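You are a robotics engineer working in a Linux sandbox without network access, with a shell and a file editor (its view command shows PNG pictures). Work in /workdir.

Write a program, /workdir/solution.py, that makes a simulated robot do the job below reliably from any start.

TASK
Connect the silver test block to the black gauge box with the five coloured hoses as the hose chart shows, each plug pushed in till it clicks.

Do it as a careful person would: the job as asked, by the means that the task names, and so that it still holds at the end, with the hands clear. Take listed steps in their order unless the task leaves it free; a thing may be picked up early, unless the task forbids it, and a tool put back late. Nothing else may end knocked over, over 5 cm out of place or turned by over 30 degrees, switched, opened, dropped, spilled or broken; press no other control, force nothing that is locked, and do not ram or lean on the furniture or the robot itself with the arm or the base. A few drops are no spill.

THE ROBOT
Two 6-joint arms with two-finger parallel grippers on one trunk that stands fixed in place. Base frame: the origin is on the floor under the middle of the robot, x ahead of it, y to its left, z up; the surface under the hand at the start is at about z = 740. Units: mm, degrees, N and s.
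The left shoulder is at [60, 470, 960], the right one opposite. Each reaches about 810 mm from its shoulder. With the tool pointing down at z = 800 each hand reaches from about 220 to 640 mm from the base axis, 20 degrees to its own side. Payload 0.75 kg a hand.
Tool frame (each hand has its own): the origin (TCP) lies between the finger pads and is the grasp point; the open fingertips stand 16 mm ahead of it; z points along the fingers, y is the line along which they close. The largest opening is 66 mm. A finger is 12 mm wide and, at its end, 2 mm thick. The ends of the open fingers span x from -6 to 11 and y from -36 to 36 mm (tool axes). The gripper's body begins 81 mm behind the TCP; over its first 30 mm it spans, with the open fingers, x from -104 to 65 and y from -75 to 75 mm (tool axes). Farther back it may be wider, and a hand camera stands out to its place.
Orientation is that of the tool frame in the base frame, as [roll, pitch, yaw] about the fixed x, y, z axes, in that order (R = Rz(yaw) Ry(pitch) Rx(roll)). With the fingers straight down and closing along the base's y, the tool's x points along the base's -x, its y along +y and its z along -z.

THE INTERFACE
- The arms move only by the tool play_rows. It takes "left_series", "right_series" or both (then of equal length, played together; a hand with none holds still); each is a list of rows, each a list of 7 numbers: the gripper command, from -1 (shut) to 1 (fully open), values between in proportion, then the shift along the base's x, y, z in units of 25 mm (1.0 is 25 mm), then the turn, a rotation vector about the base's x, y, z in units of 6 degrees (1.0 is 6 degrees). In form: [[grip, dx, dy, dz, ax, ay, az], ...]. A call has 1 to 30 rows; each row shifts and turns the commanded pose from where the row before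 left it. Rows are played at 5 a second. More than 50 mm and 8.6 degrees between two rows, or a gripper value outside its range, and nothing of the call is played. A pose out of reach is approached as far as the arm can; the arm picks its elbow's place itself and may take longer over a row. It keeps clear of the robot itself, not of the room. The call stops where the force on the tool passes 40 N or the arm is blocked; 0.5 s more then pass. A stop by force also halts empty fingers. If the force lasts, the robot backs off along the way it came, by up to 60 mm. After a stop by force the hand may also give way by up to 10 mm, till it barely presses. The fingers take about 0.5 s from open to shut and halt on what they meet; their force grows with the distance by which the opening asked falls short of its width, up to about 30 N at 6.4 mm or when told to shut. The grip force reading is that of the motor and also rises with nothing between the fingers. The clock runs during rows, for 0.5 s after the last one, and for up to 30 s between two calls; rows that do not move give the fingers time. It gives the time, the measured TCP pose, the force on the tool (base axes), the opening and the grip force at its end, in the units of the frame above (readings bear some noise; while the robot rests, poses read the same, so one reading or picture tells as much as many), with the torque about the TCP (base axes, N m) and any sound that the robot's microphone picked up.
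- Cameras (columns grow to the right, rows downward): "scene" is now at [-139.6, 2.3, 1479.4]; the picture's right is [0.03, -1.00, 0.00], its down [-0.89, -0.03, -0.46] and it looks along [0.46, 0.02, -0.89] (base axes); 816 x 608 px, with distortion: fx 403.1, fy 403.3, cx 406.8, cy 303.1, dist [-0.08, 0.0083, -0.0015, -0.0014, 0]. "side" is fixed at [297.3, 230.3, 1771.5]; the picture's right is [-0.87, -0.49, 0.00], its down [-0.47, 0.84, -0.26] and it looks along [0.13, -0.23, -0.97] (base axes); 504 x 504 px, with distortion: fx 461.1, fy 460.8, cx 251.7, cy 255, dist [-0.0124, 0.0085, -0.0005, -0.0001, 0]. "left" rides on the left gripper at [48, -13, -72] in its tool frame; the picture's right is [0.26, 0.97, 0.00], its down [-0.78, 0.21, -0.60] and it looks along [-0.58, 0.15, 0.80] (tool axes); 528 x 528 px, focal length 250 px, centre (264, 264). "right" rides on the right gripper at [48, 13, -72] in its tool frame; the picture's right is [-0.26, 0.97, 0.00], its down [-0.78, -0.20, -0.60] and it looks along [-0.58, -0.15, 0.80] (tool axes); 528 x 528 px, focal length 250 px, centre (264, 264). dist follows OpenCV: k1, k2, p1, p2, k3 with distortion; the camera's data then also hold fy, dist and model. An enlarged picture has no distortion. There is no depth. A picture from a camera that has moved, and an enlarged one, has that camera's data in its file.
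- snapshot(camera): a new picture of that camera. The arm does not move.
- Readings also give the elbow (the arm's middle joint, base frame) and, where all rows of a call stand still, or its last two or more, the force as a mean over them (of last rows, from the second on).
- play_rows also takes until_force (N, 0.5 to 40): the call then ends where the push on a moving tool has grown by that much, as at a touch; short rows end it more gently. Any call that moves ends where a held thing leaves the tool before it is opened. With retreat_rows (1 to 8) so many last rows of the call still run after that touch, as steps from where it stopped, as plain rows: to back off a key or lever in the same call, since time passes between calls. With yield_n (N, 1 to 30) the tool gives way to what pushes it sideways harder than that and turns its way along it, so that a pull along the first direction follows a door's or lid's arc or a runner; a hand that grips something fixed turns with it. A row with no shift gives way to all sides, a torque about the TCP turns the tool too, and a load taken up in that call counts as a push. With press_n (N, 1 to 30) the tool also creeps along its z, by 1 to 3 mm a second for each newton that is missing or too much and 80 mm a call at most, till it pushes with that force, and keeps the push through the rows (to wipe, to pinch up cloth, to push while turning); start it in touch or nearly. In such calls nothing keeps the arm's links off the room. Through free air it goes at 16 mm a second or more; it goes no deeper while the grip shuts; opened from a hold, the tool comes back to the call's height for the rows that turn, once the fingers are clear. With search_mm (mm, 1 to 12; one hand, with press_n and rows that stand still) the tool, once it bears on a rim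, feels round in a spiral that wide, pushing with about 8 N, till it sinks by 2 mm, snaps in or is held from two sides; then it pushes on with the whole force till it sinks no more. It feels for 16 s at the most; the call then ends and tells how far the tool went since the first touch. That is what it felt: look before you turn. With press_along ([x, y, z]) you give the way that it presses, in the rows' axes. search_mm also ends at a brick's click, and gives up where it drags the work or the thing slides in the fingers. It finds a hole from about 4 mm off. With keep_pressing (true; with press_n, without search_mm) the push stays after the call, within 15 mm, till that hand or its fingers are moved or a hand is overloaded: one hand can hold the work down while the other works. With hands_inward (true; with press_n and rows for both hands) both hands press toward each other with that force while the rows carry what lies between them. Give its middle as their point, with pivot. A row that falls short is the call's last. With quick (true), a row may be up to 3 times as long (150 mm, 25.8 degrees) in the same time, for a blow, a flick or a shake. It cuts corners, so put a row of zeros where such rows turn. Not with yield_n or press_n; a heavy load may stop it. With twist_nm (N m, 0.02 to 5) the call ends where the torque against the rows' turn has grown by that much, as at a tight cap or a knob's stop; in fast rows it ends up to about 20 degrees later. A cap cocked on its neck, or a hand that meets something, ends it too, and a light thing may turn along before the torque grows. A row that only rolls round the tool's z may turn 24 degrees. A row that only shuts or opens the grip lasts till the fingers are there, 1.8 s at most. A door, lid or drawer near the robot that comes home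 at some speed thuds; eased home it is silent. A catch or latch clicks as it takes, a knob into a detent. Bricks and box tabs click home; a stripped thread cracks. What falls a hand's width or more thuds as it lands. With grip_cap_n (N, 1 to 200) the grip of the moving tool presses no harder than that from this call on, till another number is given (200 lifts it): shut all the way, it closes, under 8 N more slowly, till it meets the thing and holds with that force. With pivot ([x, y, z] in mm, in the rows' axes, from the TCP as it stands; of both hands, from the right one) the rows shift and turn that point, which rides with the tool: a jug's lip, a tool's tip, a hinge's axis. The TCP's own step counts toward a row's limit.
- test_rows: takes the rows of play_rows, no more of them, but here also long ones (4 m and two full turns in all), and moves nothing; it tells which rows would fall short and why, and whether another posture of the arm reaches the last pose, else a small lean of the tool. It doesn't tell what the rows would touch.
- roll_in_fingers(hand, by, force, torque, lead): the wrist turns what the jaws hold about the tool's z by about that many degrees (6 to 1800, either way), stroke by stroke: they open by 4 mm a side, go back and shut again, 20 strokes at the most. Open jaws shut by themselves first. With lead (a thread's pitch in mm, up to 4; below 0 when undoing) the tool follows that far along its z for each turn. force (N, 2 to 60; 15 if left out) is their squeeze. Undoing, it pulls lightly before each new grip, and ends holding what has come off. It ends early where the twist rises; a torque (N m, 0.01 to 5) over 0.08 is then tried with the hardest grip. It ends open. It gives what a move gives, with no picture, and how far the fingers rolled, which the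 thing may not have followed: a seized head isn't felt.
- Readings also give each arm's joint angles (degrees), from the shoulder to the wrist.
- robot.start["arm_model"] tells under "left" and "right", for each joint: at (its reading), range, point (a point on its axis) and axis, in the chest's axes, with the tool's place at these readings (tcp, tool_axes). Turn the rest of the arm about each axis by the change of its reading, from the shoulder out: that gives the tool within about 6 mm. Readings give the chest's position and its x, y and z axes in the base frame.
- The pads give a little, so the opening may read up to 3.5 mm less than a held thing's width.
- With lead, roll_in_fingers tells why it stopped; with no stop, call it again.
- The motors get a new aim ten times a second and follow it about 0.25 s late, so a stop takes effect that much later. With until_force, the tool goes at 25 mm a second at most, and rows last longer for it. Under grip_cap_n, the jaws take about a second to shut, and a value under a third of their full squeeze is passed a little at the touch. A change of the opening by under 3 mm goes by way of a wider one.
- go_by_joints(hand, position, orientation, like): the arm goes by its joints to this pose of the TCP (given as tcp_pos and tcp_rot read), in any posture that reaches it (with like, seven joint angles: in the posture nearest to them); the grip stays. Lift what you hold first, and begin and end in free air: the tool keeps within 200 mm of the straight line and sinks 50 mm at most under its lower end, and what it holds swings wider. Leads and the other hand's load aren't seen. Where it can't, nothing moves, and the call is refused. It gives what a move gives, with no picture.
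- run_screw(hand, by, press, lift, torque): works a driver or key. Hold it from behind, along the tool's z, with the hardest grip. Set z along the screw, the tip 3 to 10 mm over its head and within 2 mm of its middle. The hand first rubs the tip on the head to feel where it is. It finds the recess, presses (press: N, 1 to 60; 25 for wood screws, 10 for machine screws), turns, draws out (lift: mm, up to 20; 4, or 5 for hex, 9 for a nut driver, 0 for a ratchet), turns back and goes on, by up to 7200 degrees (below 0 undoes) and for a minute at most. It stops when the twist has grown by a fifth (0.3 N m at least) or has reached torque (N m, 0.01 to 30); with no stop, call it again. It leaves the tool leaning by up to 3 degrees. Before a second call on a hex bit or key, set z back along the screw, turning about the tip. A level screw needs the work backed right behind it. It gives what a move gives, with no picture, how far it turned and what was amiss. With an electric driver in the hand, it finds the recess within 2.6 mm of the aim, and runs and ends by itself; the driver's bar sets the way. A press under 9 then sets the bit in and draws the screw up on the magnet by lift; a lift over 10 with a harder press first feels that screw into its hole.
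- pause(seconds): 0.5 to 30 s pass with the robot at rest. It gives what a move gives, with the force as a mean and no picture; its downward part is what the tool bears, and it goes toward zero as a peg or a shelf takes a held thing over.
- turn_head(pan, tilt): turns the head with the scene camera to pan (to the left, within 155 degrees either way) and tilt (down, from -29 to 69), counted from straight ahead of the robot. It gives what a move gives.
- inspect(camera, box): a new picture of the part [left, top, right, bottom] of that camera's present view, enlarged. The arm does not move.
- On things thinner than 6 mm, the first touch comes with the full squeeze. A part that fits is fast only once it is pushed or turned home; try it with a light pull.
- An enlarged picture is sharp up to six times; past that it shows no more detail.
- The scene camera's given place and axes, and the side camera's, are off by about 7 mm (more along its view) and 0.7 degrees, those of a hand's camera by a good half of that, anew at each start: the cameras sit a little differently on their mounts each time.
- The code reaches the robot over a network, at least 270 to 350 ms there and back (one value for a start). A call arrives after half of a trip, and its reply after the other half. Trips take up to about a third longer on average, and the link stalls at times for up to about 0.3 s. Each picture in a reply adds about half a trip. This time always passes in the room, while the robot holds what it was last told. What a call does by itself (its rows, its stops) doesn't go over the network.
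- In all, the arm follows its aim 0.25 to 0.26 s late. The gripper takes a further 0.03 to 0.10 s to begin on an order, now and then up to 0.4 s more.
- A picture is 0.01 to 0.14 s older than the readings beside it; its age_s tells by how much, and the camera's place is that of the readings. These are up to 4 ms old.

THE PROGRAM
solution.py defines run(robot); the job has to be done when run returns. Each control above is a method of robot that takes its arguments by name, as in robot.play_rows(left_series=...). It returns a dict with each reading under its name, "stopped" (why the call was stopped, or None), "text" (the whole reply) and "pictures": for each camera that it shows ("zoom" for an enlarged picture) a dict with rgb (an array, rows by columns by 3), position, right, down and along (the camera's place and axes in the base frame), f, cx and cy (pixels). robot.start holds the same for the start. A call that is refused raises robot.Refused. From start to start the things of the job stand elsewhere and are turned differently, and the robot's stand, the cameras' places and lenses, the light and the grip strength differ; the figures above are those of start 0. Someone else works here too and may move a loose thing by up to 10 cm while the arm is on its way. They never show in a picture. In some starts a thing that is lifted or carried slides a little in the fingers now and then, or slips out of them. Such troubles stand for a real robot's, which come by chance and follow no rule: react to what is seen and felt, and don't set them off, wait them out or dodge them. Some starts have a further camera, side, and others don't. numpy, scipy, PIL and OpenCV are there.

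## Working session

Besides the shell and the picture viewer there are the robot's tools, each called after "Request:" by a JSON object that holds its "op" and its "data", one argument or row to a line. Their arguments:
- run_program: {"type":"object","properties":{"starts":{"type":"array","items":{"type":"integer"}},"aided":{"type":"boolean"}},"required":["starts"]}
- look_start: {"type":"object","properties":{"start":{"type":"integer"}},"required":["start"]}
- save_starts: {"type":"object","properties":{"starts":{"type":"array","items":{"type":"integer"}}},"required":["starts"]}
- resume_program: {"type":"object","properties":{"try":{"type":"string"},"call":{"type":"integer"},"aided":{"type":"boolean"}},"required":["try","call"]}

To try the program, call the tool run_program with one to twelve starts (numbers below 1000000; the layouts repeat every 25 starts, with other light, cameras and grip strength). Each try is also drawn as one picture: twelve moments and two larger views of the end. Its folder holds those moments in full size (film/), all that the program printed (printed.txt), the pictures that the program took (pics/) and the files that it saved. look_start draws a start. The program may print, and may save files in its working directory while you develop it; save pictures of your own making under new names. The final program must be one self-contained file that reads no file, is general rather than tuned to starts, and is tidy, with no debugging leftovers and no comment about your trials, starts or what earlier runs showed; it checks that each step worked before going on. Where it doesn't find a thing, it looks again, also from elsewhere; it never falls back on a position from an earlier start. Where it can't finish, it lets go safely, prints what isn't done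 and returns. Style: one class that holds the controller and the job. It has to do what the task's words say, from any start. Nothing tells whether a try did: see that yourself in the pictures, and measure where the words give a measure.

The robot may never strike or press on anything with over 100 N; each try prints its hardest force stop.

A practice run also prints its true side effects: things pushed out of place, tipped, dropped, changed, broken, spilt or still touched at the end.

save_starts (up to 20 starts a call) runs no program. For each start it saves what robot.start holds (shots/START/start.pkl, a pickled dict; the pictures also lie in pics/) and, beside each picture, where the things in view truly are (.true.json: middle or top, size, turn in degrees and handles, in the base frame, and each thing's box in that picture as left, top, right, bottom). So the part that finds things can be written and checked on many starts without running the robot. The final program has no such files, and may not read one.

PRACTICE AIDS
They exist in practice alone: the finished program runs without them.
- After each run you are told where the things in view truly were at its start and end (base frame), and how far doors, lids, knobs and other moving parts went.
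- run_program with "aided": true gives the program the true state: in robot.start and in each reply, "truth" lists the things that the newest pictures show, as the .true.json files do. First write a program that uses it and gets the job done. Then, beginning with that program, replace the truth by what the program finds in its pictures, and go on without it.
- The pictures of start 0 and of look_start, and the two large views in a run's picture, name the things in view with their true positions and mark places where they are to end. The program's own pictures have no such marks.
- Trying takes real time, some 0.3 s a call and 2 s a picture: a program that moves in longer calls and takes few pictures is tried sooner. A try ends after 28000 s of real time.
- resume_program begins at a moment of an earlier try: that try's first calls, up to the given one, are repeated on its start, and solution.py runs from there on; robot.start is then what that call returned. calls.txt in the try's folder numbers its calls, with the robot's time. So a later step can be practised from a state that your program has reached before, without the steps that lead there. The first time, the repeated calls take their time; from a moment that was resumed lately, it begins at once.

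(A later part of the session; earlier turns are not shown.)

```bash
cd /workdir && cat src/d_job.py | head -420
```

```text
# ---------------------------------------------------------------- the job

class HoseJob:
    """Moves the arms, looks, and connects one hose after the other."""

    def __init__(self, robot):
        self.robot = robot
        start = robot.start
        chest = np.array(start["chest position"])
        self.arms = {hand: make_arm(start["arm_model"][hand], chest) for hand in HANDS}
        self.pose, self.joints, self.clicks = {}, {}, 0
        self.read(start)
        self.aim = dict(self.joints)            # where the motors are pulling each joint
        self.opening = dict.fromkeys(HANDS, FULL_OPENING)
        self.mat, self.camera = {}, {}
        for hand in HANDS:
            pos, axes = self.pose[hand]
            camera = self.camera[hand] = make_view(start["pictures"][hand], 0)
            camera.pos, camera.axes = axes.T @ (camera.pos - pos), axes.T @ camera.axes
            camera.listed_pos = camera.pos
        self.skew = {hand: np.eye(3) for hand in HANDS}         # true tool axes within the read ones
        self.offset = {hand: np.zeros(3) for hand in HANDS}     # a hand's places less the survey's
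        self.boxes, self.held, self.latched = {}, {}, set()
        self.setbacks = dict.fromkeys(COLOURS, 0)

    # ------------------------------------------------------------ moving

    def read(self, reply):
        self.reply = reply
        self.listen(reply)
        for hand, arm in self.arms.items():
            self.pose[hand] = (np.array(reply[f"{hand}_tcp_pos"]),
                               Rotation.from_euler("xyz", reply[f"{hand}_tcp_rot"], degrees=True).as_matrix())
            self.joints[hand] = inverse(arm, *self.pose[hand], np.radians(reply[f"{hand}_joint angles"])[arm.used])

    def listen(self, reply):
        self.clicks += any(word in str(reply.get("heard")) for word in ("snap", "click"))

    def row(self, hand, before, after):
        return [float(v) for v in (2 * self.opening[hand] / FULL_OPENING - 1, *(after[0] - before[0]) / 25,
                                   *np.degrees(turn_between(before[1], after[1])) / 6)]

    def play(self, paths, rest=1):
        """Leads each hand's aim through its poses; False if the arms were stopped on the way."""
        paths = {hand: path + path[-1:] * rest for hand, path in paths.items()}
        rows = {hand: [self.row(hand, *pair) for pair in zip(path, path[1:])] for hand, path in paths.items()}
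        for first in range(0, max(map(len, rows.values())), 30):
            self.read(self.robot.play_rows(**{f"{hand}_series": rows[hand][first:first + 30] for hand in rows}))
            if self.reply["stopped"]:
                note("STOPPED", self.reply["stopped"])  #dbg
                self.aim.update({hand: self.joints[hand] for hand in paths})
                return False
        return True

    def aimed(self, hand, aim=None):
        return forward(self.arms[hand], self.aim[hand] if aim is None else aim)[:2]

    def settle_aim(self, hand, aim, ways):
        """After a free move, a joint that has turned trails its aim by its friction band."""
        joints = self.joints[hand]
        self.aim[hand] = joints + np.where(ways != 0, PLAY * ways, np.clip(aim - joints, -PLAY, PLAY))

    def line(self, hand, joints, goal, count):
        """Joint angles along a straight move that starts and ends gently."""
        arm = self.arms[hand]
        pos, axes, _ = forward(arm, joints)
        short = turn_between(axes, goal[1])
        for swing in (short, short - 2 * np.pi * unit(short)):
            path = [joints]
            for part in np.linspace(0, 1, count + 1)[1:]:
                part = (part + part * part * (3 - 2 * part)) / 2
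                path.append(inverse(arm, pos + part * (goal[0] - pos), turn(part * swing) @ axes, path[-1]))
            if arm.range[5, 0] < path[-1][5] < arm.range[5, 1] or np.linalg.norm(short) < 2:
                break
        return path[1:]

    def move(self, *stages, step=30.0):
        """Moves the hands through free air; each stage gives a pose for every hand that moves."""
        tracks = {hand: [self.joints[hand]] for hand in stages[0]}
        for stage in stages:
            count = 1
            for hand, (pos, axes) in stage.items():
                now = self.aimed(hand, tracks[hand][-1])
                swing = np.degrees(np.linalg.norm(turn_between(now[1], axes)))
                count = max(count, np.linalg.norm(pos - now[0]) / step, swing / (5.5 if swing < 110 else 3.0))
            for hand, goal in stage.items():
                tracks[hand] += self.line(hand, tracks[hand][-1], goal, int(np.ceil(count)))
        aims, ways = {}, {}
        for hand, track in tracks.items():
            lead = np.clip(self.aim[hand] - track[0], -PLAY, PLAY)
            aims[hand], ways[hand] = [self.aim[hand]], np.zeros(6)
            for i, (before, after) in enumerate(zip(track, track[1:])):
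                turning = abs(after - before) * len(track) > np.radians(0.15)
                ways[hand] = np.where(turning, np.sign(after - before), ways[hand])
                wanted = np.where(ways[hand] != 0, PLAY * ways[hand], lead)
                if i == 0:
                    lead = wanted
                    aims[hand].append(before + lead)
                lead = lead + np.clip(wanted - lead, -0.5 * PLAY, 0.5 * PLAY) if i < len(track) - 2 else wanted
                aims[hand].append(after + lead)
        paths = {hand: [self.aimed(hand, aim) for aim in aims[hand]] for hand in aims}
        if not self.play(self.thinned(paths)):
            return False
        for hand in aims:
            self.settle_aim(hand, aims[hand][-1], ways[hand])
            note("  move", hand, stages[-1][hand][0], "err", self.pose[hand][0] - stages[-1][hand][0], np.degrees(turn_between(stages[-1][hand][1], self.pose[hand][1])))  #dbg
        return True

    @staticmethod
    def thinned(paths):
        """The same paths, with more poses where a step is too long for one row."""
        result = {hand: path[:1] for hand, path in paths.items()}
        for i in range(1, len(next(iter(paths.values())))):
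            steps = {hand: (path[i][0] - path[i - 1][0], turn_between(path[i - 1][1], path[i][1]))
                     for hand, path in paths.items()}
            count = int(max(max(np.linalg.norm(shift) / 48, np.degrees(np.linalg.norm(swing)) / 8.3)
                            for shift, swing in steps.values())) + 1
            for hand, (shift, swing) in steps.items():
                pos, axes = paths[hand][i - 1]
                result[hand] += [(pos + shift * k / count, turn(swing * k / count) @ axes) for k in range(1, count + 1)]
        return result

    def glide(self, hand, goal, step=3.0):
        """A short, exact shift that goes on the way the hand came; the tool's axes stay."""
        arm, joints = self.arms[hand], self.joints[hand]
        shift = goal - self.pose[hand][0]
        change = inverse(arm, goal, self.pose[hand][1], joints) - joints
        ways = np.sign(change) * (abs(change) > np.radians(0.04))
        slack = (PLAY * ways - self.aim[hand] + joints)[0] * abs(ways[0]) * forward(arm, joints)[2][:3, 0]
        pos, axes = self.aimed(hand)
        count = int(np.linalg.norm(shift) / step) + 1
        path = [(pos, axes)] + [(pos + slack + shift * k / count, axes) for k in range(count + 1)]
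        if self.play({hand: path}, rest=2):
            moved = (self.joints[hand] - joints) * ways > np.radians(0.1)
            self.settle_aim(hand, inverse(arm, *path[-1], self.aim[hand]), ways * moved)
        note("  glide", hand, shift, "err", self.pose[hand][0] - goal)  #dbg

    def pull_joints(self, hand, aim, rows=1):
        """Sets the motors' aims outright, as is needed to push with a known force."""
        start, self.aim[hand] = self.aim[hand], aim
        return self.play(self.thinned({hand: [self.aimed(hand, start + (aim - start) * k / rows)
                                              for k in range(rows + 1)]}))

    def grip(self, hands, opening):
        self.opening.update(dict.fromkeys(hands, opening))
        self.play({hand: [self.pose[hand]] for hand in hands})

    def in_reach(self, hand, goal):
        reply = self.robot.test_rows(**{f"{hand}_series": [self.row(hand, self.pose[hand], goal)]})
        return "every row is in reach" in reply["text"]

    def park(self, hands=HANDS):
        """Takes the hands up and out of the scene camera's view."""
        self.move({hand: (np.r_[self.pose[hand][0][:2], max(self.pose[hand][0][2], BENCH + 150)], self.pose[hand][1])
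                   for hand in hands},
                  {hand: (np.array([300, 470 * SIDE[hand], 980]), tool_axes(45 * SIDE[hand])) for hand in hands},
                  step=38)

    # ------------------------------------------------------------ looking

    def picture(self, camera, box=None):
        reply = self.robot.inspect(camera=camera, box=box) if box else self.robot.snapshot(camera=camera)
        self.listen(reply)
        return reply["pictures"]["zoom" if box else camera]

    def look(self, hand, points=None):
        """A view of the hand's camera in tool axes, enlarged to these points, the fingers marked."""
        camera = self.camera[hand]
        view = make_view(self.picture(hand, None if points is None else frame_round(camera, points, True)),
                         self.mat[hand])
        axes = view.axes @ camera.axes.T
        self.pose[hand] = (view.pos - axes @ camera.listed_pos, axes)
        self.joints[hand] = inverse(self.arms[hand], *self.pose[hand], self.joints[hand])
        view.pos, view.axes = camera.pos, camera.axes
        for side in (1, -1):
            hide(view, finger_corners(self.reply[f"{hand}_finger_gap"], side))
        return view

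    def calibrate(self):
        """Finds from the open fingers where each hand camera truly sits."""
        for spot in ([350, 190, 900], [320, 120, 870], [380, 60, 930]):
            hands = [hand for hand in HANDS if hand not in self.mat]
            if not hands:
                return
            self.move({hand: (np.multiply(spot, [1, SIDE[hand], 1]) + [0, 60 * SIDE[hand], 0],
                              tool_axes(-45 * SIDE[hand], 25)) for hand in hands}, step=38)
            for hand in hands:
                picture, camera = self.picture(hand), self.camera[hand]
                mat = mat_colour(picture)
                view = make_view(picture, mat)
                view.pos, view.axes = camera.listed_pos, camera.axes
                light = np.log(cv2.GaussianBlur(view.rgb.mean(2), (0, 0), 1) + 5)
                on_fingers = project(view, finger_outline(view.pos)[0] * [1, 1.2, 1] - [0, 0, 12])
                dark = np.median(sample(light, on_fingers[None]))
                found = fit(view, finger_outline, ramp(light, dark + 0.55, dark + 0.25), np.zeros(3), np.eye(3),
                            [6, 6, 6, 0.3, 0.3, 0.3], reach=9)
                note("mount", hand, found.pos, found.quality, mat); shot(view, found)  #dbg
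                if found.quality > 0.4:
                    camera.pos, self.mat[hand] = camera.listed_pos - found.pos, mat
                camera.mat = mat
        self.mat = {**{hand: self.camera[hand].mat for hand in HANDS}, **self.mat}

    def survey(self):
        """Finds the boxes with the scene camera, and returns the top view of the bench."""
        if "scene" not in self.camera:
            self.read(self.robot.turn_head(pan=0, tilt=52))
            self.camera["scene"] = make_view(self.picture("scene"), 0)
        pictures = [self.picture("scene", frame_round(self.camera["scene"], lattice([190, 700], ys, [BENCH, BENCH + 70])))
                    for ys in ([480, -20], [20, -500])]
        self.mat.setdefault("scene", mat_colour(pictures[1]))
        views = [make_view(picture, self.mat["scene"]) for picture in pictures]
        for hand in HANDS:
            self.boxes[hand] = find_box(views, hand) or self.boxes.get(hand)
        return top_view(views, LYING_Z)

    def socket(self, hand, colour):
        box = self.boxes[hand]
        port = CHART[colour][HANDS.index(hand)]
        return box.pos + box.axes[:, 1] * SOCKET_PITCH[hand] * (2 - port) + self.offset[hand]

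    def open_ends(self, colour):
        return [hand for hand in HANDS if (colour, hand) not in self.latched]

    def find_hoses(self, tones):
        """For each hose still to connect: its loose plugs by hand, and how much lies on top of it."""
        cells = lattice(*map(range, MAP_SIZE)) + MAP_CORNER
        free = cells[:, 0] < 720
        for hand, box in self.boxes.items():
            depth, width = ((cells - box.pos[:2]) @ box.axes[:2, :2]).T
            free &= (depth < -3) | (abs(width) > BOX_SIZE[hand][1] / 2 + 5)
        maps = {colour: likeness(tones, colour) * free.reshape(MAP_SIZE) for colour in COLOURS}
        hoses = {}
        for colour in COLOURS:
            ends = self.open_ends(colour)
            if not ends:
                continue
            plugs = [plug for plug in find_plugs(maps[colour], MAP_CORNER) if plug.score > 1.02
                     and all(np.linalg.norm((plug.pos - self.socket(hand, colour))[:2]) > 50
                             for hand in HANDS if hand not in ends)]
            plugs = sorted(plugs[:len(ends)], key=lambda plug: -plug.pos[1])
            if len(plugs) < len(ends) and plugs:
                ends = ["left" if plugs[0].pos[1] > 0 else "right"]
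            covered = 0
            if len(plugs) == 2:
                others = np.max([maps[other] for other in COLOURS if other != colour], 0)
                loose = np.max([maps[other] * (len(self.open_ends(other)) == 2) for other in COLOURS
                                if other != colour], 0)
                route = tuple(course(*trace(maps[colour], others, plugs[0].pos), half_cell(plugs[1].pos))[15:-15].T)
                covered = 2 * np.sum((loose[route] > 0.5) & (maps[colour][route] < 0.4))
            hoses[colour] = SimpleNamespace(plugs=dict(zip(ends, plugs)), covered=covered)
            note("hose", colour, covered, [(h, p.pos[:2], p.yaw, round(p.score, 2)) for h, p in hoses[colour].plugs.items()])  #dbg
        return hoses

    # ------------------------------------------------------------ picking up

    def posture(self, hand, colour):
        """Pitch and roll of the tool at a socket: as upright as the arm's reach allows."""
        box, shoulder = self.boxes[hand], self.arms[hand].points[1]

        def cost(lean):
            wrist = self.socket(hand, colour) - 15 * box.axes[:, 0] - (WRIST + 10) * tool_axes(yaw_of(box.axes[:, 0]), *lean)[:, 2]
            return (lean[0] / 14) ** 2 + (lean[1] / 22) ** 2 + (max(0, np.linalg.norm(wrist - shoulder) - 535) / 10) ** 2

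        return min(lattice(range(-20, 1, 2), range(-42, 43, 2)), key=cost)

    def touches_box(self, hand, pos, axes, opening):
        corners = np.vstack([np.linspace(*finger_corners(opening, side).reshape(2, 4, 3), 6).reshape(-1, 3)
                             for side in (1, -1)]) @ axes.T + pos - self.offset[hand]
        for name, box in self.boxes.items():
            depth, width, height = ((corners - box.pos) @ box.axes).T
            if np.any((depth > -5) & (depth < BOX_SIZE[name][0] + 5) & (abs(width) < BOX_SIZE[name][1] / 2 + 5)
                      & (height < 35)):
                return True
        return False

    def grasp_pose(self, hand, pos, yaw, pitch, depth):
        """The most upright pose with the fingertips depth below a plug's axis that is clear and in reach."""
        for lean in (0, 8, 14, 20, 26, 32, -10, -20, -30):
            axes = tool_axes(yaw, pitch, lean * np.sign(np.sin(np.radians(yaw))))
            goal = pos - axes @ [PAD_X, 0, FINGER_TIP - depth], axes
            if not self.touches_box(hand, *goal, GRASP_OPENING) and self.in_reach(hand, goal):
                return goal
        return None

    def fit_plug(self, view, colour, pos, axes, spread, reach):
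        """The better fit of the plug's hexagon with a corner up or with a flat up."""
        mask = likeness(view.tones, colour)
        return max((fit(view, plug_outline, mask, pos, axes @ heading(0, roll), spread, reach) for roll in (0, 30)),
                   key=lambda found: found.quality)

    def spot_plug(self, hand, colour, guess):
        """Place and yaw of the plug that lies near guess, from a hand above it."""
        for reach in (55, 140):
            pos, axes = self.pose[hand]
            view = self.look(hand, (guess + lattice([-reach, reach], [-reach, reach], [0]) - pos) @ axes)
            pos, axes = self.pose[hand]
            corner = np.round(guess[:2]) - 200
            image = likeness(top_view([view], LYING_Z, corner, (400, 400), axes, pos), colour)
            plugs = [plug for plug in find_plugs(image, corner)
                     if plug.score > 0.85 and np.linalg.norm(plug.pos - guess) < reach]
            note("spot", hand, [(p.pos[:2] - guess[:2], p.yaw, round(p.score, 2), round(p.hose, 2)) for p in plugs])  #dbg
            if plugs:
                plug = max(plugs, key=lambda plug: plug.score - np.linalg.norm(plug.pos - guess) / 300)
                return self.measure_plug(hand, colour, plug.pos, plug.yaw, view) or (plug.pos, plug.yaw)
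        return None

    def measure_plug(self, hand, colour, guess, yaw, view=None):
        if view is None:
            pos, axes = self.pose[hand]
            view = self.look(hand, (guess + lattice([-24, 24], [-24, 24], [0]) - pos) @ axes)
        pos, axes = self.pose[hand]
        found = self.fit_plug(view, colour, axes.T @ (guess - pos), axes.T @ heading(yaw), [6, 6, 6, 8, 5, 8], 7)
        note("lying", hand, pos + axes @ found.pos, pos + axes @ found.pos - guess, "yaw", yaw_of(axes @ found.axes[:, 0]), "q", found.quality); shot(view, found)  #dbg
        if found.quality < 0.25:
            return None
        return pos + axes @ found.pos, yaw_of(axes @ found.axes[:, 0])

    def check_hold(self, hand, colour, view=None):
        """Measures where the plug sits in the fingers; forgets it if it is gone."""
        last = self.held.pop(hand)
        if not 12 < self.reply[f"{hand}_finger_gap"] < 18:
            note("EMPTY", hand, self.reply[f"{hand}_finger_gap"])  #dbg
            return False
        view = view or self.look(hand, last.pos + lattice([-22, 22], [-12, 12], [-8, 8]))
        self.held[hand] = self.fit_plug(view, colour, last.pos, tool_axes(0, self.pitch_in_hand(last)).T,
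                                        [5, 2.5, 5, 10, 8, 2], 6)
        note("held", hand, self.held[hand].pos, "pitch", self.pitch_in_hand(self.held[hand]), "yaw", np.degrees(self.held[hand].axes[1, 0]), "q", self.held[hand].quality, "gap", self.reply[f"{hand}_finger_gap"]); shot(view, self.held[hand])  #dbg
        return True

    @staticmethod
    def pitch_in_hand(plug):
        return -np.degrees(np.arcsin(plug.axes[2, 0]))

    def pick(self, colour, plugs):
        """Takes up the plugs, one with each hand."""
        pitch = {hand: self.posture(hand, colour)[0] for hand in plugs}
        places = {hand: (plug.pos + self.offset[hand], plug.yaw) for hand, plug in plugs.items()}
        self.opening.update(dict.fromkeys(plugs, GRASP_OPENING))
        above = {}
        for hand, (pos, yaw) in places.items():
            above[hand] = np.array([max(pos[0], 260), pos[1], LYING_Z + 65]), tool_axes(yaw, pitch[hand])
        self.move({hand: (pos + 70 * UP, axes) for hand, (pos, axes) in above.items()}, above)
        places = {hand: self.spot_plug(hand, colour, pos) for hand, (pos, _) in places.items()}
        for hand, place in places.items():
            if place and not any(self.offset[hand]):
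                self.offset[hand] = place[0] - plugs[hand].pos
        for height in (20, 0):
            goals = {hand: place and self.grasp_pose(hand, *place, pitch[hand], GRASP_DEPTH)
                     for hand, place in places.items()}
            goals = {hand: (goal[0] - height * goal[1][:, 2], goal[1]) for hand, goal in goals.items() if goal}
            if not goals:
                return
            self.move(goals, step=12 if height else 6)
            if height:
                places = {hand: self.measure_plug(hand, colour, *places[hand]) or places[hand] for hand in goals}
        note("down", [(h, self.reply[h + "_ft_force"]) for h in goals])  #dbg
        self.grip(goals, 0)
        self.move({hand: (self.pose[hand][0] + 55 * UP - 20 * heading(places[hand][1])[:, 0], self.pose[hand][1])
                   for hand in goals}, step=15)
        for hand in goals:
            self.held[hand] = SimpleNamespace(pos=np.array([PAD_X, 0, FINGER_TIP - GRASP_DEPTH]),
                                              axes=tool_axes(0, pitch[hand]).T)
            self.check_hold(hand, colour)

    # ------------------------------------------------------------ plugging in

    def facing(self, hand, socket, true_axes, gap, aside=0.0):
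        """The pose, as read, that holds the pin gap before the socket and aside of the line of sight."""
        plug, inward = self.held[hand], self.boxes[hand].axes[:, 0]
        true_axes = turn_onto(true_axes @ plug.axes[:, 0], inward) @ true_axes
        tip = plug.pos + PIN_TIP * plug.axes[:, 0] + [0, aside, 0]
        return socket - gap * inward - true_axes @ tip, true_axes @ self.skew[hand].T

    def sight_line(self, hand, gap):
        """How far aside of the pin a socket has to be for the camera to see it between the fingers."""
        eye, half = self.camera[hand].pos, self.reply[f"{hand}_finger_gap"] / 2
        distance = eye[0] - PAD_X + PIN_TIP + gap
        return eye[1] + np.mean([(side * np.sign(eye[1]) * half - eye[1]) * distance / (eye[0] - x)
                                 for side, x in ((1, 17), (-1, -8))])

    def carry(self, colour):
        goals = {}
        for hand in self.held:
            axes = tool_axes(yaw_of(self.boxes[hand].axes[:, 0]), *self.posture(hand, colour))
            pos, axes = self.facing(hand, self.socket(hand, colour), axes, 60, self.sight_line(hand, 32))
            goals[hand] = np.r_[pos[:2], CARRY_Z], axes
        self.move(goals, step=22)

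    def find_socket(self, hand, colour, guess, reach):
        """Measures plug and socket in one picture, and from the socket the tool's true axes."""
        pos, axes = self.pose[hand]
        box, plug = self.boxes[hand], self.held[hand]
        near = (guess - pos) @ axes @ self.skew[hand]
        view = self.look(hand, np.vstack([plug.pos + lattice([-16, 18], [-9, 9], [-9, 9]),
                                          near + (11 + reach / 2) * lattice([0], [-1, 1], [-1, 1])]))
        if not self.check_hold(hand, colour, view):
            return None
        plug = self.held[hand]
        hide(view, lattice([-15, 15], [-9, 9], [-9, 9]) @ plug.axes.T + plug.pos)
        hide(view, lattice([10, PIN_TIP + 1], [-4, 4], [-4, 4]) @ plug.axes.T + plug.pos)
        pos, axes = self.pose[hand]
        true_axes = axes @ self.skew[hand]
        found = fit(view, socket_outline, likeness(view.tones, "brass"), (guess - pos) @ true_axes,
                    true_axes.T @ box.axes, [8, 8, 8, 4, 4, 4], reach)
        note("socket", hand, "q", found.quality, "shown", found.shown, "sd", found.sd[:3], np.degrees(found.sd[3:]), "rel", plug.axes.T @ (found.pos - plug.pos)); shot(view, found)  #dbg
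        if found.quality < 0.3 or found.shown < 0.25:
            return None
        true_axes = box.axes @ found.axes.T
        self.skew[hand] = axes.T @ true_axes
        note("   at", pos + true_axes @ found.pos, pos + true_axes @ found.pos - guess, "skew", np.degrees(turn_between(np.eye(3), self.skew[hand])))  #dbg
        return pos + true_axes @ found.pos

    def true_axes(self, hand):
        return self.pose[hand][1] @ self.skew[hand]

    def line_up(self, hand, colour):
        """Brings the pin just before its socket; returns where the tool is when the pin is at the mouth."""
        socket = self.socket(hand, colour)
        found = None
        for aside in (0, 10, -10):
```

```bash
cd /workdir && cat src/d_job.py | tail -n +421; cat src/dev.py
```

```text
            self.move(*({hand: self.facing(hand, socket, self.true_axes(hand), gap, self.sight_line(hand, 32) + aside)}
                        for gap in (48, 32)), step=10)
            found = self.find_socket(hand, colour, socket, 16)
            if found is not None or hand not in self.held:
                break
        if found is None:
            return None
        self.offset[hand] = self.offset[hand] + found - socket
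        self.move({hand: self.facing(hand, found, self.true_axes(hand), 19, self.sight_line(hand, 19))}, step=4)
        socket = self.find_socket(hand, colour, found, 4)
        if socket is None:
            return None
        self.move({hand: self.facing(hand, socket, self.true_axes(hand), 12)}, step=4)
        plug, inward = self.held[hand], self.boxes[hand].axes[:, 0]
        for gap in (6, 2):
            mouth = socket - self.true_axes(hand) @ (plug.pos + PIN_TIP * plug.axes[:, 0])
            self.glide(hand, mouth - gap * inward, step=2)
        note("lined", self.boxes[hand].axes.T @ self.true_axes(hand) @ plug.axes[:, 0] * 57.3, "q", np.degrees(self.joints[hand]))  #dbg
        return socket - self.true_axes(hand) @ (plug.pos + PIN_TIP * plug.axes[:, 0])

    def load(self, hand, force):
        """How far each motor's aim has to lead its joint to push the plug home with this force."""
        jacobian = forward(self.arms[hand], self.joints[hand])[2]
        return jacobian[:3].T @ self.boxes[hand].axes[:, 0] * force / 1000 / STIFFNESS

    def astray(self, hand, mouth):
        """Depth of the pin, and how far the hand is to the left of and above the socket's axis."""
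        return (self.pose[hand][0] - mouth) @ self.boxes[hand].axes

    def slide_in(self, hand, mouth):
        """Slides the pin in as far as the catch with a few newtons; False if it meets the rim."""
        inward, clicks = self.boxes[hand].axes[:, 0], self.clicks
        force, short = 0.0, 0.0
        for _ in range(14):
            depth, joints = self.astray(hand, mouth)[0], self.joints[hand]
            goal = mouth + (depth + 2 - 0.7 * short) * inward
            change = inverse(self.arms[hand], goal, self.pose[hand][1], joints) - joints
            force += 0.6 * short
            if not self.pull_joints(hand, self.aim[hand] + change + self.load(hand, 0.6 * short)):
                break
            short = np.clip(2 + depth - self.astray(hand, mouth)[0], 0, 2)
            note("  slide F %.1f" % force, self.astray(hand, mouth), "lead", np.degrees(self.aim[hand] - self.joints[hand]), self.reply[hand + "_ft_force"], self.reply.get("heard") or "")  #dbg
            if self.clicks > clicks or force > 5.5 or self.astray(hand, mouth)[0] > SEAT - 1.5 * (short > 1.2):
                break
        return self.astray(hand, mouth)[0] > SEAT - 3

    def press_home(self, hand, mouth):
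        """Raises the push step by step till the catch clicks."""
        clicks, joints = self.clicks, self.joints[hand]
        start = self.astray(hand, mouth)[0]
        trim = np.zeros(6)
        for force in (8, 11, 14, 17, 20, 23):
            off_axis = self.boxes[hand].axes @ (self.astray(hand, mouth) * [0, 1, 1])
            trim += inverse(self.arms[hand], self.pose[hand][0] - off_axis, self.pose[hand][1],
                            self.joints[hand]) - self.joints[hand]
            moving = self.pull_joints(hand, joints + trim + self.load(hand, force) * [1, 1, 0.85, 1, 1, 1])
            note("  press F %.1f" % force, self.astray(hand, mouth), "lead", np.degrees(self.aim[hand] - self.joints[hand]), "dq", np.degrees(self.joints[hand] - joints), self.reply[hand + "_ft_force"], self.reply.get("heard") or "")  #dbg
            if self.clicks > clicks or not moving or self.astray(hand, mouth)[0] > start + 7:
                break
        self.pull_joints(hand, self.joints[hand])

    def plug_in(self, hand, colour):
        """Latches the held plug in its socket and lets go of it; False if that did not work."""
        for _ in range(4):
            mouth = self.line_up(hand, colour)
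            if mouth is None:
                return False
            clicks = self.clicks
            seated = self.slide_in(hand, mouth)
            for again in range(3 * seated):
                if self.clicks > clicks:
                    break
                if again:
                    self.grip([hand], 24)
                    self.grip([hand], 0)
                    mouth = self.pose[hand][0] - SEAT * self.boxes[hand].axes[:, 0]
                self.press_home(hand, mouth)
            note("RESULT", colour, hand, "lean", self.posture(hand, colour), "seated", seated, "click", self.clicks > clicks)  #dbg
            if self.clicks > clicks:
                self.latched.add((colour, hand))
                self.let_go(hand)
                return True
            self.move({hand: (mouth - 25 * self.boxes[hand].axes[:, 0], self.pose[hand][1])}, step=6)
        return False

    def let_go(self, hand):
        self.pull_joints(hand, self.joints[hand])
        self.grip([hand], GRASP_OPENING)
        self.held.pop(hand, None)
        pos, axes = self.pose[hand]
        self.move({hand: (pos - 50 * axes[:, 2] - 8 * self.boxes[hand].axes[:, 0], axes)}, step=15)

    def lay_down(self, hand):
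        """Puts the held plug back on the open bench."""
        spot = np.array([self.boxes[hand].pos[0] - 130, 150 * SIDE[hand], LYING_Z + 12])
        axes = tool_axes(40 * SIDE[hand], self.pitch_in_hand(self.held[hand]))
        self.move({hand: (spot + 70 * UP, axes)}, {hand: (spot, axes)}, step=18)
        self.let_go(hand)

    # ------------------------------------------------------------ the whole job

    def next_hose(self, hoses):
        """The hose that is easiest to take: on top of the others, complete, and near the boxes."""
        def difficulty(colour):
            hose = hoses[colour]
            missing = len(self.open_ends(colour)) - len(hose.plugs)
            nearness = np.mean([plug.pos[0] for plug in hose.plugs.values()])
            return 400 * self.setbacks[colour] + 600 * missing + 300 * (hose.covered > 3) - nearness

        return min((colour for colour in hoses if hoses[colour].plugs), key=difficulty, default=None)

    def connect(self, colour, plugs):
        note("==== connect", colour)  #dbg
        self.pick(colour, plugs)
        if self.held:
            self.carry(colour)
        for hand in list(self.held):
            if not self.plug_in(hand, colour) and hand in self.held:
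                self.lay_down(hand)

    def run(self):
        self.calibrate()
        for _ in range(ROUNDS):
            self.park()
            if len(self.latched) == 2 * len(COLOURS):
                break
            tones = self.survey()
            if not all(self.boxes.values()):
                break
            hoses = self.find_hoses(tones)
            colour = self.next_hose(hoses)
            if colour is None:
                break
            self.connect(colour, hoses[colour].plugs)
            self.setbacks[colour] += bool(self.open_ends(colour))
        else:
            self.park()
        missing = [f"{colour} hose at the {BOX_NAME[hand]}" for colour in COLOURS for hand in self.open_ends(colour)]
        print("Not connected: " + ", ".join(missing) if missing else "All five hoses are connected.")


def run(robot):
    HoseJob(robot).run()


# ======== dev only
import pickle, traceback, os
np.set_printoptions(precision=2, suppress=True, linewidth=220)
_dbg = open('dbg.txt', 'w'); _job = []; _log = []; _shots = [0]
def note(*a):
    t = _job[0].reply['t'] if _job and hasattr(_job[0], 'reply') else 0
    print('%5.1f' % t, *[('%.2f' % x if isinstance(x, (float, np.floating)) else x) for x in a], file=_dbg, flush=True)
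def shot(view, found):
    im = np.clip(255 * (view.rgb / 255) ** 0.7, 0, 255).astype('uint8')
    edge = cv2.morphologyEx(view.clear, cv2.MORPH_GRADIENT, np.ones((2, 2))) > 0
    im[edge] = (0, 160, 255)
    for u, w in zip(project(view, found.points @ found.axes.T + found.pos), found.support):
        cv2.circle(im, tuple(np.round(u * 8).astype(int).tolist()), 10, (255, 0, 255) if w > 0.25 else (255, 255, 0), -1, cv2.LINE_AA, 3)
    _shots[0] += 1
    cv2.imwrite('o%03d.jpg' % _shots[0], im[:, :, ::-1], [1, 85]); print('      -> o%03d' % _shots[0], file=_dbg)
class _Robot:
    def __init__(s, r): s._r = r; s.start = r.start; s.Refused = r.Refused; s.n = 0
    def __getattr__(s, name):
        def call(**kw):
            r = getattr(s._r, name)(**kw); s.n += 1
            rec = {k: v for k, v in r.items() if k not in ('pictures', 'text')}
            rec['pics'] = {k: {a: b for a, b in p.items() if a != 'rgb'} for k, p in (r.get('pictures') or {}).items()}
            _log.append((name, kw, rec))
            if r.get('heard'): note('HEARD', r['heard'], 'call', s.n)
            if name == 'test_rows' and 'every row is in reach' not in r['text']: note('test_rows:', r['text'][:200].replace('\n', ' '))
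            return r
        return call
def run(robot):
    job = HoseJob.__new__(HoseJob); _job.append(job)
    try:
        job.__init__(_Robot(robot)); job.run()
    except Exception:
        print(traceback.format_exc()[-900:]); note(traceback.format_exc())
    finally:
        pickle.dump((robot.start['arm_model'], _log), open('log.pkl', 'wb'))
```

View /workdir/tmp/a.png

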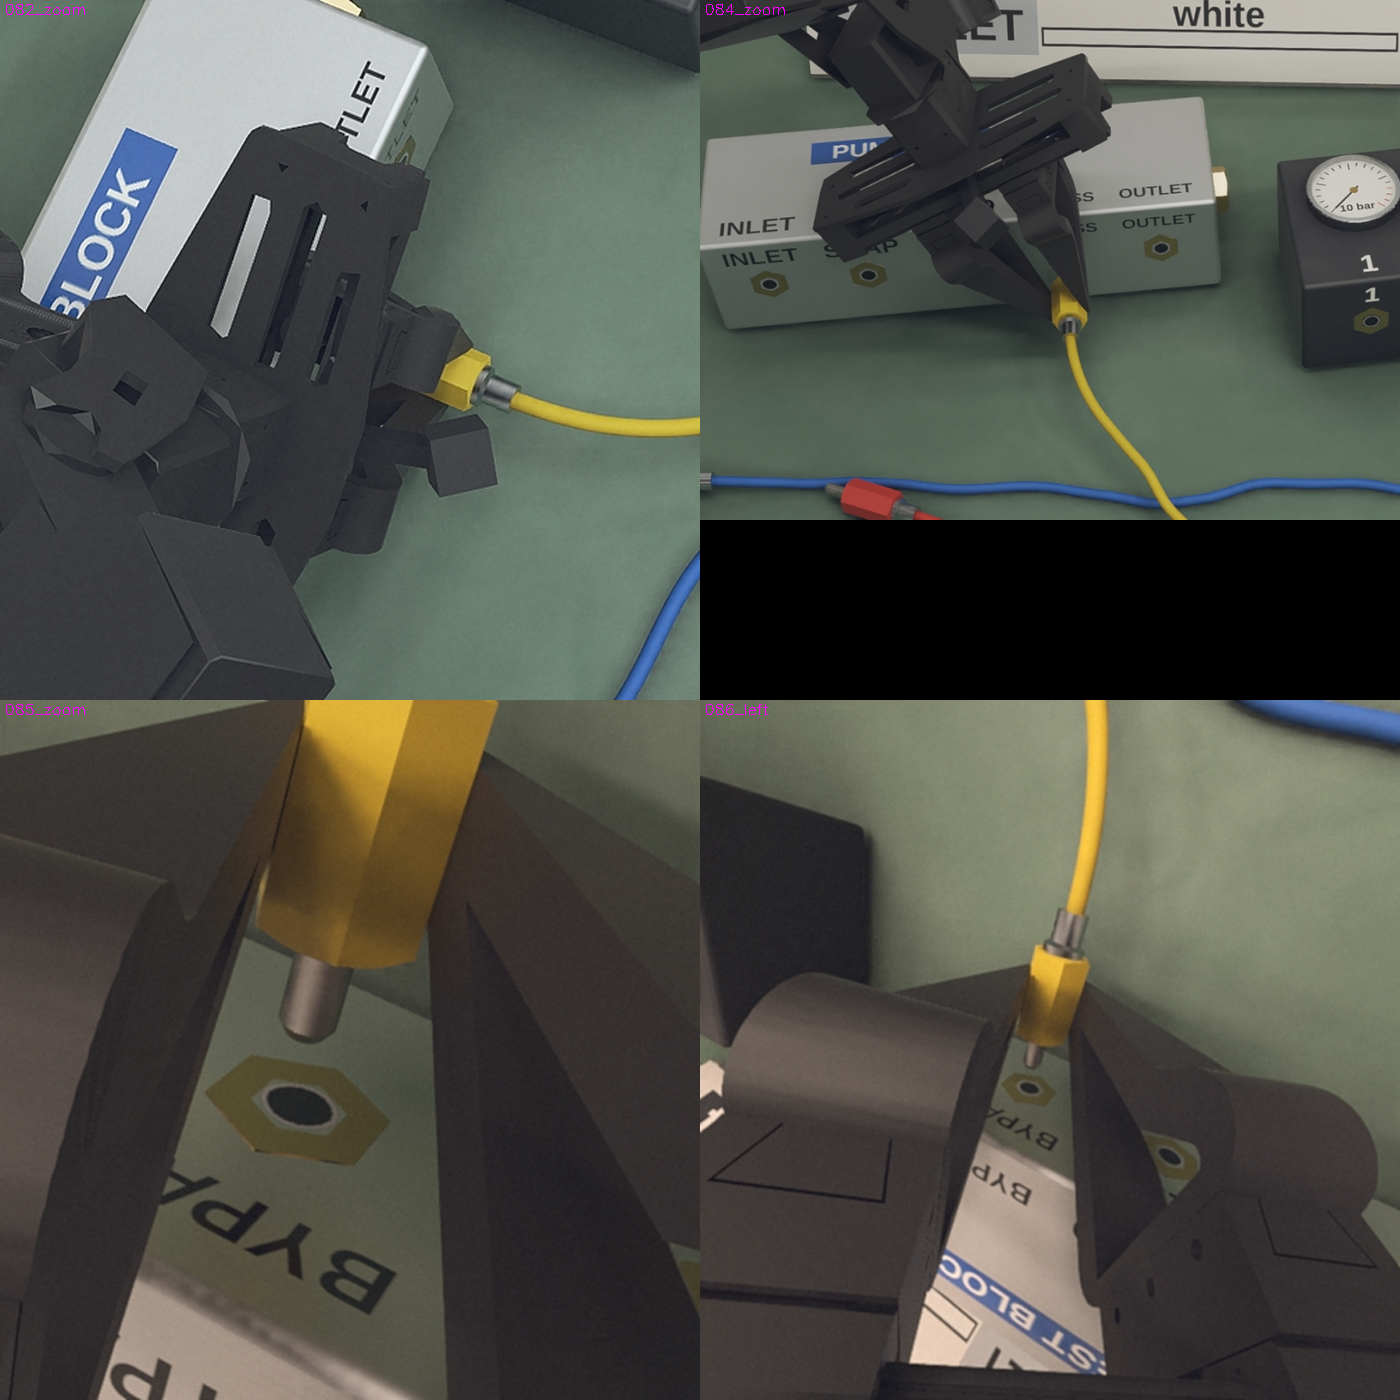

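```bash
cd /workdir && cat runs/019_start0/dbg.txt | cut -c1-230; cat runs/020_start0/printed.txt | head -20; ls runs/020_start0 runs/020_start0/pics | tail -30; cat solution.py
```

```text
  3.2   move left [350 250 900] err [-2.6  2.6 -0.2] [-0.34  1.46 -0.28]
  3.2   move right [ 350 -250  900] err [-2.4 -3.6 -1.8] [0.28 1.27 0.3 ]
  3.2 mount left [ 1.07 -1.83  5.85] 0.76 [-0.03 -0.33  4.63]
      -> o001
  3.2 mount right [ 3.11 -2.42 -3.59] 0.63 [-0.19 -0.19  4.71]
      -> o002
  9.2   move left [300 470 980] err [ 0.9 -1.   1.9] [ 1.42  0.7  -0.49]
  9.2   move right [ 300 -470  980] err [0.2 2.7 4.2] [-1.56  0.84  0.49]
 10.8 box left [540.75 173.5 ] 7.05 1.24 1.83
 10.8 box right [ 519.5  -143.75] 8.85 1.15 1.31
 10.8 hose blue 18 [('left', array([422., 314.]), 90.0, np.float32(1.4)), ('right', array([ 426., -238.]), -90.0, np.float32(1.39))]
 10.8 hose green 0 [('left', array([283., 234.]), 90.0, np.float32(1.4)), ('right', array([ 280., -318.]), -90.0, np.float32(1.39))]
 10.8 hose red 0 [('left', array([412., 230.]), 90.0, np.float32(1.4)), ('right', array([ 410., -325.]), -90.0, np.float32(1.4))]
 10.8 hose yellow 0 [('left', array([468., 233.]), 85.0, np.float32(1.35)), ('right', array([ 453., -321.]), -90.0, np.float32(1.25))]
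 10.8 hose white 0 [('left', array([336., 299.]), 90.0, np.float32(1.32)), ('right', array([ 342., -252.]), -90.0, np.float32(1.26))]
 10.8 ==== connect yellow
 20.1   move left [468.  233.  813.5] err [ -3.2   0.1 -10.1] [1.53 0.27 0.31]
 20.1   move right [ 453.  -321.   813.5] err [-4.2 -1.1 -3. ] [-1.2  0.  -0.1]
 20.1 spot left [(array([-9.,  5.]), 80.0, np.float32(1.4), np.float32(1.0))]
 20.1 lying left [459.35 236.47 747.22] [ 0.35 -1.53 -1.28] yaw 81.83 q 0.73
      -> o003
 20.1 spot right [(array([-15.,   6.]), -90.0, np.float32(1.4), np.float32(1.0))]
 20.1 lying right [ 439.26 -309.72  750.16] [1.26 5.28 1.66] yaw -95.54 q 0.71
      -> o004
 24.0   move left [459.7  238.95 778.22] err [-1.6   3.35  3.18] [-0.   -0.   -0.23]
 24.0   move right [ 439.01 -312.21  781.16] err [-0.21 -2.59 -2.16] [-0.5   0.05 -0.16]
 24.0 lying left [456.07 234.01 745.4 ] [-3.27 -2.46 -1.82] yaw 81.28 q 0.60
      -> o005
 24.0 lying right [ 439.19 -312.27  749.49] [-0.07 -2.55 -0.67] yaw -95.46 q 0.73
      -> o006
 28.3   move left [456.45 236.48 756.4 ] err [-0.35 -1.68 -0.  ] [0.11 0.08 0.42]
 28.3   move right [ 438.95 -314.75  760.49] err [-0.65  2.05 -0.29] [-0.19  0.12  0.16]
 28.3 down [('left', [-7.2, 4.0, 3.6]), ('right', [-2.4, -1.2, 3.3])]
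 31.6   move left [453.27 214.93 811.  ] err [ 1.53 -1.83 -0.9 ] [ 0.08 -0.11 -0.1 ]
 31.6   move right [ 439.8  -292.29  815.1 ] err [3.6  2.39 2.5 ] [ 0.25 -0.53 -0.1 ]
 31.6 held left [ 1.99  0.98 11.93] pitch 2.86 yaw 0.37 q 0.64 gap 13.90
      -> o007
 31.6 held right [-0.25 -0.84 10.72] pitch -3.18 yaw -1.16 q 0.71 gap 13.90
      -> o008
 38.2   move left [458.09 108.08 825.  ] err [ 0.41  3.32 -1.9 ] [-0.47  1.96 -0.09]
 38.2   move right [ 435.07 -235.12  825.  ] err [ 1.53  1.82 -3.5 ] [0.24 2.26 0.21]
 40.6   move left [485.87 111.58 790.2 ] err [-0.67 -1.18 -1.  ] [ 0.05  0.   -0.4 ]
 40.6 held left [ 2.07  0.97 11.82] pitch 2.75 yaw 0.64 q 0.66 gap 13.90
      -> o009
 40.6 socket left q 0.69 shown 0.60 sd [1.8  0.18 1.94] [1.01 1.15 0.83] rel [50.62  8.45 -5.19]
      -> o010
 40.6    at [530.41 124.68 767.87] [-7.82 -2.67 -6.85] skew [ 3.39  0.16 -7.48]
 43.1   move left [490.53 114.12 782.59] err [ 0.47  0.88 -0.49] [-0.05  0.22  0.13]
 43.1 held left [ 1.93  0.97 12.01] pitch 3.16 yaw 0.53 q 0.72 gap 13.90
      -> o011
 43.1 socket left q 0.69 shown 0.55 sd [1.71 0.25 1.92] [0.87 1.19 0.72] rel [40.8   7.88  1.32]
      -> o012
 43.1    at [528.36 124.89 768.96] [-2.06  0.21  1.09] skew [ 3.81  0.23 -8.62]
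 45.7   move left [494.37 124.16 780.38] err [-0.87 -1.66 -0.78] [-0.19  0.09  0.24]
 47.9   glide left [6.84 2.34 0.81] err [-1.04  2.16  3.29]
 50.3   glide left [ 4.99 -1.69 -3.33] err [ 2.31 -1.81 11.83]
 50.3 lined [57.29  0.34  0.85] q [32.37 47.22 70.33 19.51 53.27 19.3 ]
 51.6   slide F 0.0 [ 1.14 -0.73  2.81] lead [-0.27  1.23 -0.25  0.17 -0.33 -0.12] [-11.7, 6.6, 3.6] 
 52.8   slide F 0.7 [ 1.39 -1.16  2.51] lead [-0.55  1.43 -0.28  0.05 -0.65 -0.4 ] [-17.6, 8.2, 8.6] 
 54.2   slide F 1.7 [ 1.45 -1.47  2.41] lead [-0.92  1.52 -0.22 -0.08 -1.03 -0.83] [-18.2, 7.6, 10.5] 
 55.6   slide F 2.9 [ 1.52 -1.68  2.41] lead [-1.27  1.6  -0.21 -0.49 -1.33 -1.03] [-13.9, 2.3, 12.9] 
 56.9   slide F 4.0 [ 1.61 -1.79  2.31] lead [-1.71  1.69 -0.19 -0.59 -1.56 -1.26] [-12.2, -1.1, 17.2] 
 58.2   slide F 5.2 [ 1.61 -1.79  2.31] lead [-2.14  1.74 -0.09 -0.71 -1.92 -1.51] [-18.4, 0.0, 18.4] 
 59.5   slide F 6.4 [ 1.5  -1.88  2.21] lead [-2.6   1.91 -0.3  -0.93 -1.87 -1.38] [-16.3, -4.8, 19.5] 
 59.5 RESULT yellow left lean [  0. -16.] seated False click False
 61.7   move left [481.27 122.62 779.99] err [ 1.03 -0.82  1.41] [-0.22 -0.39 -0.21]
 64.0   move left [477.83 110.43 784.21] err [-1.23 -0.33  1.39] [ 0.07 -0.26 -0.18]
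 64.0 held left [ 1.82  0.99 12.24] pitch 3.38 yaw 0.21 q 0.66 gap 13.90
      -> o013
 64.0 socket left q 0.63 shown 0.70 sd [1.89 0.39 1.81] [1.14 1.11 1.16] rel [55.97 13.88 -2.37]
      -> o014
 64.0    at [529.22 125.08 768.18] [-1.19  0.4   0.32] skew [ 3.25 -0.99 -8.75]
 66.7   move left [489.24 115.17 783.46] err [ 0.66 -0.07 -0.46] [-0.2   0.1  -0.02]
 66.7 held left [ 1.87  0.96 12.13] pitch 3.36 yaw 0.24 q 0.67 gap 13.90
      -> o015
 66.7 socket left q 0.66 shown 0.57 sd [1.15 0.26 1.3 ] [1.07 0.8  0.78] rel [39.36  9.17  2.96]
      -> o016
 66.7    at [525.12 125.29 769.84] [-4.1   0.21  1.66] skew [ 3.19  1.18 -9.15]
 69.4   move left [491.08 124.9  781.27] err [ 0.82  1.1  -1.37] [0.05 0.05 0.27]
 71.5   glide left [ 5.14 -0.47  1.39] err [-0.14 -0.13  4.31]
 73.8   glide left [ 4.03  0.7  -4.47] err [ 0.57 -0.6   7.87]
 73.8 lined [57.29  0.35  0.76] q [32.15 45.77 74.34 21.87 49.61 16.71]
 75.1   slide F 0.0 [ 0.76 -0.23  7.36] lead [-0.18  1.49 -0.67  0.07 -0.03 -0.2 ] [-8.6, 4.2, 3.6] 
 76.3   slide F 0.0 [ 2.81  1.73 -0.04] lead [ 0.    1.68 -1.1  -0.17  0.15  0.2 ] [-8.6, 4.4, 4.2] 
 77.6   slide F 0.0 [ 3.45 -1.27  0.36] lead [-0.13  1.66 -0.99 -0.3  -0.09 -0.37] [-18.7, 10.0, 5.1] 
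 78.8   slide F 0.8 [ 3.5  -1.68  0.46] lead [-0.54  1.52 -0.78 -0.18 -0.41 -0.81] [-14.0, 6.3, 6.9] 
 80.2   slide F 2.0 [ 3.6  -1.69  0.46] lead [-0.99  1.36 -0.64 -0.2  -0.65 -1.08] [-20.5, 7.5, 5.1] 
 81.4   slide F 3.1 [ 3.9  -1.73  0.56] lead [-1.39  1.18 -0.46 -0.35 -0.9  -1.46] [-18.3, 4.6, 8.8] 
 82.7   slide F 4.1 [ 3.91 -1.63  0.56] lead [-1.8   1.03 -0.29 -0.39 -1.22 -1.76] [-18.5, 2.4, 7.6] 
 84.0   slide F 5.3 [ 3.79 -1.82  0.56] lead [-2.13  1.   -0.53 -1.14 -1.07 -1.25] [-11.5, -6.4, 13.6] 
 85.2   slide F 6.5 [ 3.69 -1.8   0.66] lead [-2.59  0.81 -0.31 -1.17 -1.45 -1.58] [-17.0, -4.3, 9.7] 
 85.2 RESULT yellow left lean [  0. -14.] seated False click False
 87.5   move left [478.01 123.27 780.94] err [-0.91  0.53  1.16] [ 0.1 -0.1  0.1]
 89.8   move left [476.66 111.07 784.7 ] err [1.24 1.43 0.9 ] [-0.04 -0.24  0.03]
 89.8 held left [ 1.72  0.96 12.49] pitch 6.63 yaw -0.01 q 0.66 gap 13.90
      -> o017
 89.8 socket left q 0.71 shown 0.65 sd [1.22 0.25 1.26] [1.   0.93 0.82] rel [50.31 11.17 -3.88]
      -> o018
 89.8    at [525.13 124.13 769.22] [-4.09 -0.95  1.03] skew [ 3.42  0.8  -9.25]
 92.3   move left [485.74 114.76 784.68] err [-0.24 -1.66  0.72] [-0.24  0.19  0.01]
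 92.3 held left [ 1.87  1.01 12.28] pitch 6.38 yaw -0.01 q 0.68 gap 13.90
      -> o019
 92.3 socket left q 0.67 shown 0.59 sd [1.77 0.5  2.12] [1.09 0.98 0.97] rel [46.92 13.67 -3.54]
      -> o020
 92.3    at [529.22 125.25 765.88] [ 4.09  1.12 -3.33] skew [ 3.45 -1.48 -8.83]
 95.3   move left [495.79 125.32 777.18] err [-0.19 -0.32 -1.68] [ 0.04 -0.26  0.15]
 97.6   glide left [6.09 0.99 1.58] err [-3.79 -2.09  0.02]
100.1   glide left [8.01 2.45 0.47] err [-7.71 -2.45 -0.27]
100.1 lined [57.24  0.93 -2.4 ] q [30.5  51.28 66.47 25.97 59.86 15.5 ]
101.4   slide F 0.0 [-10.21  -1.18  -0.73] lead [-0.32  1.06 -0.43 -0.31  0.13 -0.56] [-35.1, 14.9, 9.8] 
102.6   slide F 1.2 [-10.2   -1.08  -0.73] lead [-0.71  0.77 -0.33 -0.45 -0.07 -0.7 ] [-30.0, 8.5, 9.0] 
103.9   slide F 2.4 [-10.12  -1.19  -0.73] lead [-1.12  0.53 -0.29 -0.57 -0.14 -0.81] [-33.4, 10.4, 8.9] 
105.3 STOPPED stopped in row 2 (left hand): the force on the tool passed its limit at 40 N (the readings are from after the stop); the commanded pose is now the measured one
105.3 RESULT yellow left lean [  0. -14.] seated False click False
107.2   move left [483.38 123.26 778.13] err [-1.18  2.34 -4.73] [ 0.3   0.08 -0.44]
109.7   move left [473.3  110.05 785.69] err [ 1.6  -0.75  3.61] [-0.02 -0.31  0.17]
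109.7 held left [ 1.91  1.03 12.27] pitch 6.19 yaw 0.01 q 0.67 gap 13.90
      -> o021
109.7 socket left q 0.78 shown 0.57 sd [1.73 0.34 1.8 ] [0.98 0.88 1.1 ] rel [60.3  17.66 -5.52]
      -> o022
109.7    at [529.89 127.17 765.44] [ 4.76  3.04 -3.77] skew [ 4.   -1.35 -9.32]
112.6   move left [490.59 117.57 780.72] err [-0.89 -0.17 -3.02] [0.02 0.33 0.35]
112.6 held left [ 1.79  0.98 12.39] pitch 6.67 yaw -0.04 q 0.68 gap 13.90
      -> o023
112.6 socket left q 0.67 shown 0.55 sd [1.93 0.4  2.29] [0.98 1.2  0.88] rel [42.2   6.67  3.92]
      -> o024
112.6    at [528.11 125.41 767.19] [-1.78 -1.76  1.75] skew [ 5.23 -0.67 -8.21]
115.1   move left [494.65 125.62 778.54] err [-0.35  1.08 -2.14] [ 0.11  0.28 -0.59]
117.4   glide left [ 6.38 -0.15  2.25] err [-1.38  0.45  5.55]
119.6   glide left [ 5.34  0.17 -5.59] err [ 3.06 -3.67 13.99]
119.6 lined [57.29 -0.83  0.82] q [30.58 49.45 66.64 24.43 58.46 14.57]
120.9   slide F 0.0 [ 0.64 -4.61 10.35] lead [-0.58  2.03 -0.05 -0.16 -0.68 -0.67] [-3.2, -0.6, 13.4] 
122.2   slide F 1.2 [ 0.67 -5.12  9.95] lead [-1.26  2.83  0.05 -0.39 -1.06 -1.27] [-8.2, -1.2, 22.8] 
123.5   slide F 2.4 [ 0.41 -5.59  9.95] lead [-1.91  3.72 -0.08 -0.99 -1.17 -1.23] [-11.6, -1.7, 28.0] 
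124.7   slide F 3.6 [ 0.27 -5.97  9.85] lead [-2.6   4.55 -0.13 -1.58 -1.27 -1.31] [-16.1, -2.7, 35.3] 
125.9 STOPPED stopped in row 2 (left hand): the force on the tool passed its limit at 51 N (the readings are from after the stop); the commanded pose is now the measured one
125.9 RESULT yellow left lean [  0. -14.] seated False click False
128.1   move left [481.59 124.53 778.15] err [-2.29  0.67 -4.15] [ 0.52  0.26 -0.01]
132.3   move left [410.75 150.   760.5 ] err [2.35 1.7  4.8 ] [ 1.52 -0.6  -1.  ]
137.5   move left [400.   145.93 815.08] err [ 1.9  -2.13 -1.58] [0.01 0.14 0.31]
140.1   move right [ 462.75 -230.92  788.53] err [-0.95 -3.28  0.17] [-0.23  0.46 -0.29]
140.1 held right [-0.14 -0.78 10.61] pitch -1.76 yaw -0.25 q 0.79 gap 13.90
      -> o025
140.1 socket right q 0.16 shown 0.10 sd [6.3  1.46 4.77] [3.34 3.94 3.86] rel [ 54.76 -25.91  -2.99]
      -> o026
142.9   move right [ 465.02 -240.72  788.33] err [-0.72  1.22 -1.23] [ 0.15 -0.12  0.22]
142.9 held right [ 0.01 -0.73 10.38] pitch -1.99 yaw -0.32 q 0.76 gap 13.90
      -> o027
142.9 socket right q 0.00 shown 0.00 sd [8. 8. 8.] [4. 4. 4.] rel [ 56.77 -10.23   0.99]
      -> o028
145.8   move right [ 461.95 -221.02  788.32] err [ 0.75 -1.58  0.98] [-0.26 -0.05  0.04]
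145.8 held right [-0.05 -0.79 10.51] pitch -1.94 yaw -0.33 q 0.79 gap 13.90
      -> o029
145.8 socket right q 0.00 shown 0.06 sd [6.81 5.91 5.11] [4. 4. 4.] rel [ 56.21 -26.9   -0.96]
      -> o030
150.4   move right [ 389.5 -150.   760.5] err [-1.7  0.9  0.2] [-1.53 -0.73 -0.09]
155.1   move right [ 381.88 -149.91  812.39] err [ 2.02 -0.49  2.01] [-0.08  0.06 -0.1 ]
158.8   move left [300 470 980] err [-1.3 -4.3 11.6] [-1.13 -0.85  0.2 ]
158.8   move right [ 300 -470  980] err [ 0.4  5.1 10.6] [ 0.99 -0.56  0.2 ]
runs/020_start0:
calls.txt
film
film.png
pics
printed.txt
solution.py

runs/020_start0/pics:
080_side.json
080_side.png
082_zoom.json
082_zoom.png
083_scene.json
083_scene.png
084_zoom.json
084_zoom.png
085_zoom.json
085_zoom.png
086_left.json
086_left.png
import numpy as np
def run(robot):
    p=robot.snapshot(camera='side')['pictures']['side']
    def box(p,P,r):
        v=(np.array(P,float)-p['position'])@np.array([p['right'],p['down'],p['along']]).T
        u=v[:2]/v[2]*p['f']+[p['cx'],p['cy']]
        return [int(x) for x in (*(u-r),*(u+r))]
    robot.inspect(camera='side',box=box(p,[520,125,790],45))
    p=robot.snapshot(camera='scene')['pictures']['scene']
    robot.inspect(camera='scene',box=box(p,[520,125,800],55))
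    robot.inspect(camera='left',box=[180,200,340,360])
    robot.snapshot(camera='left')
```

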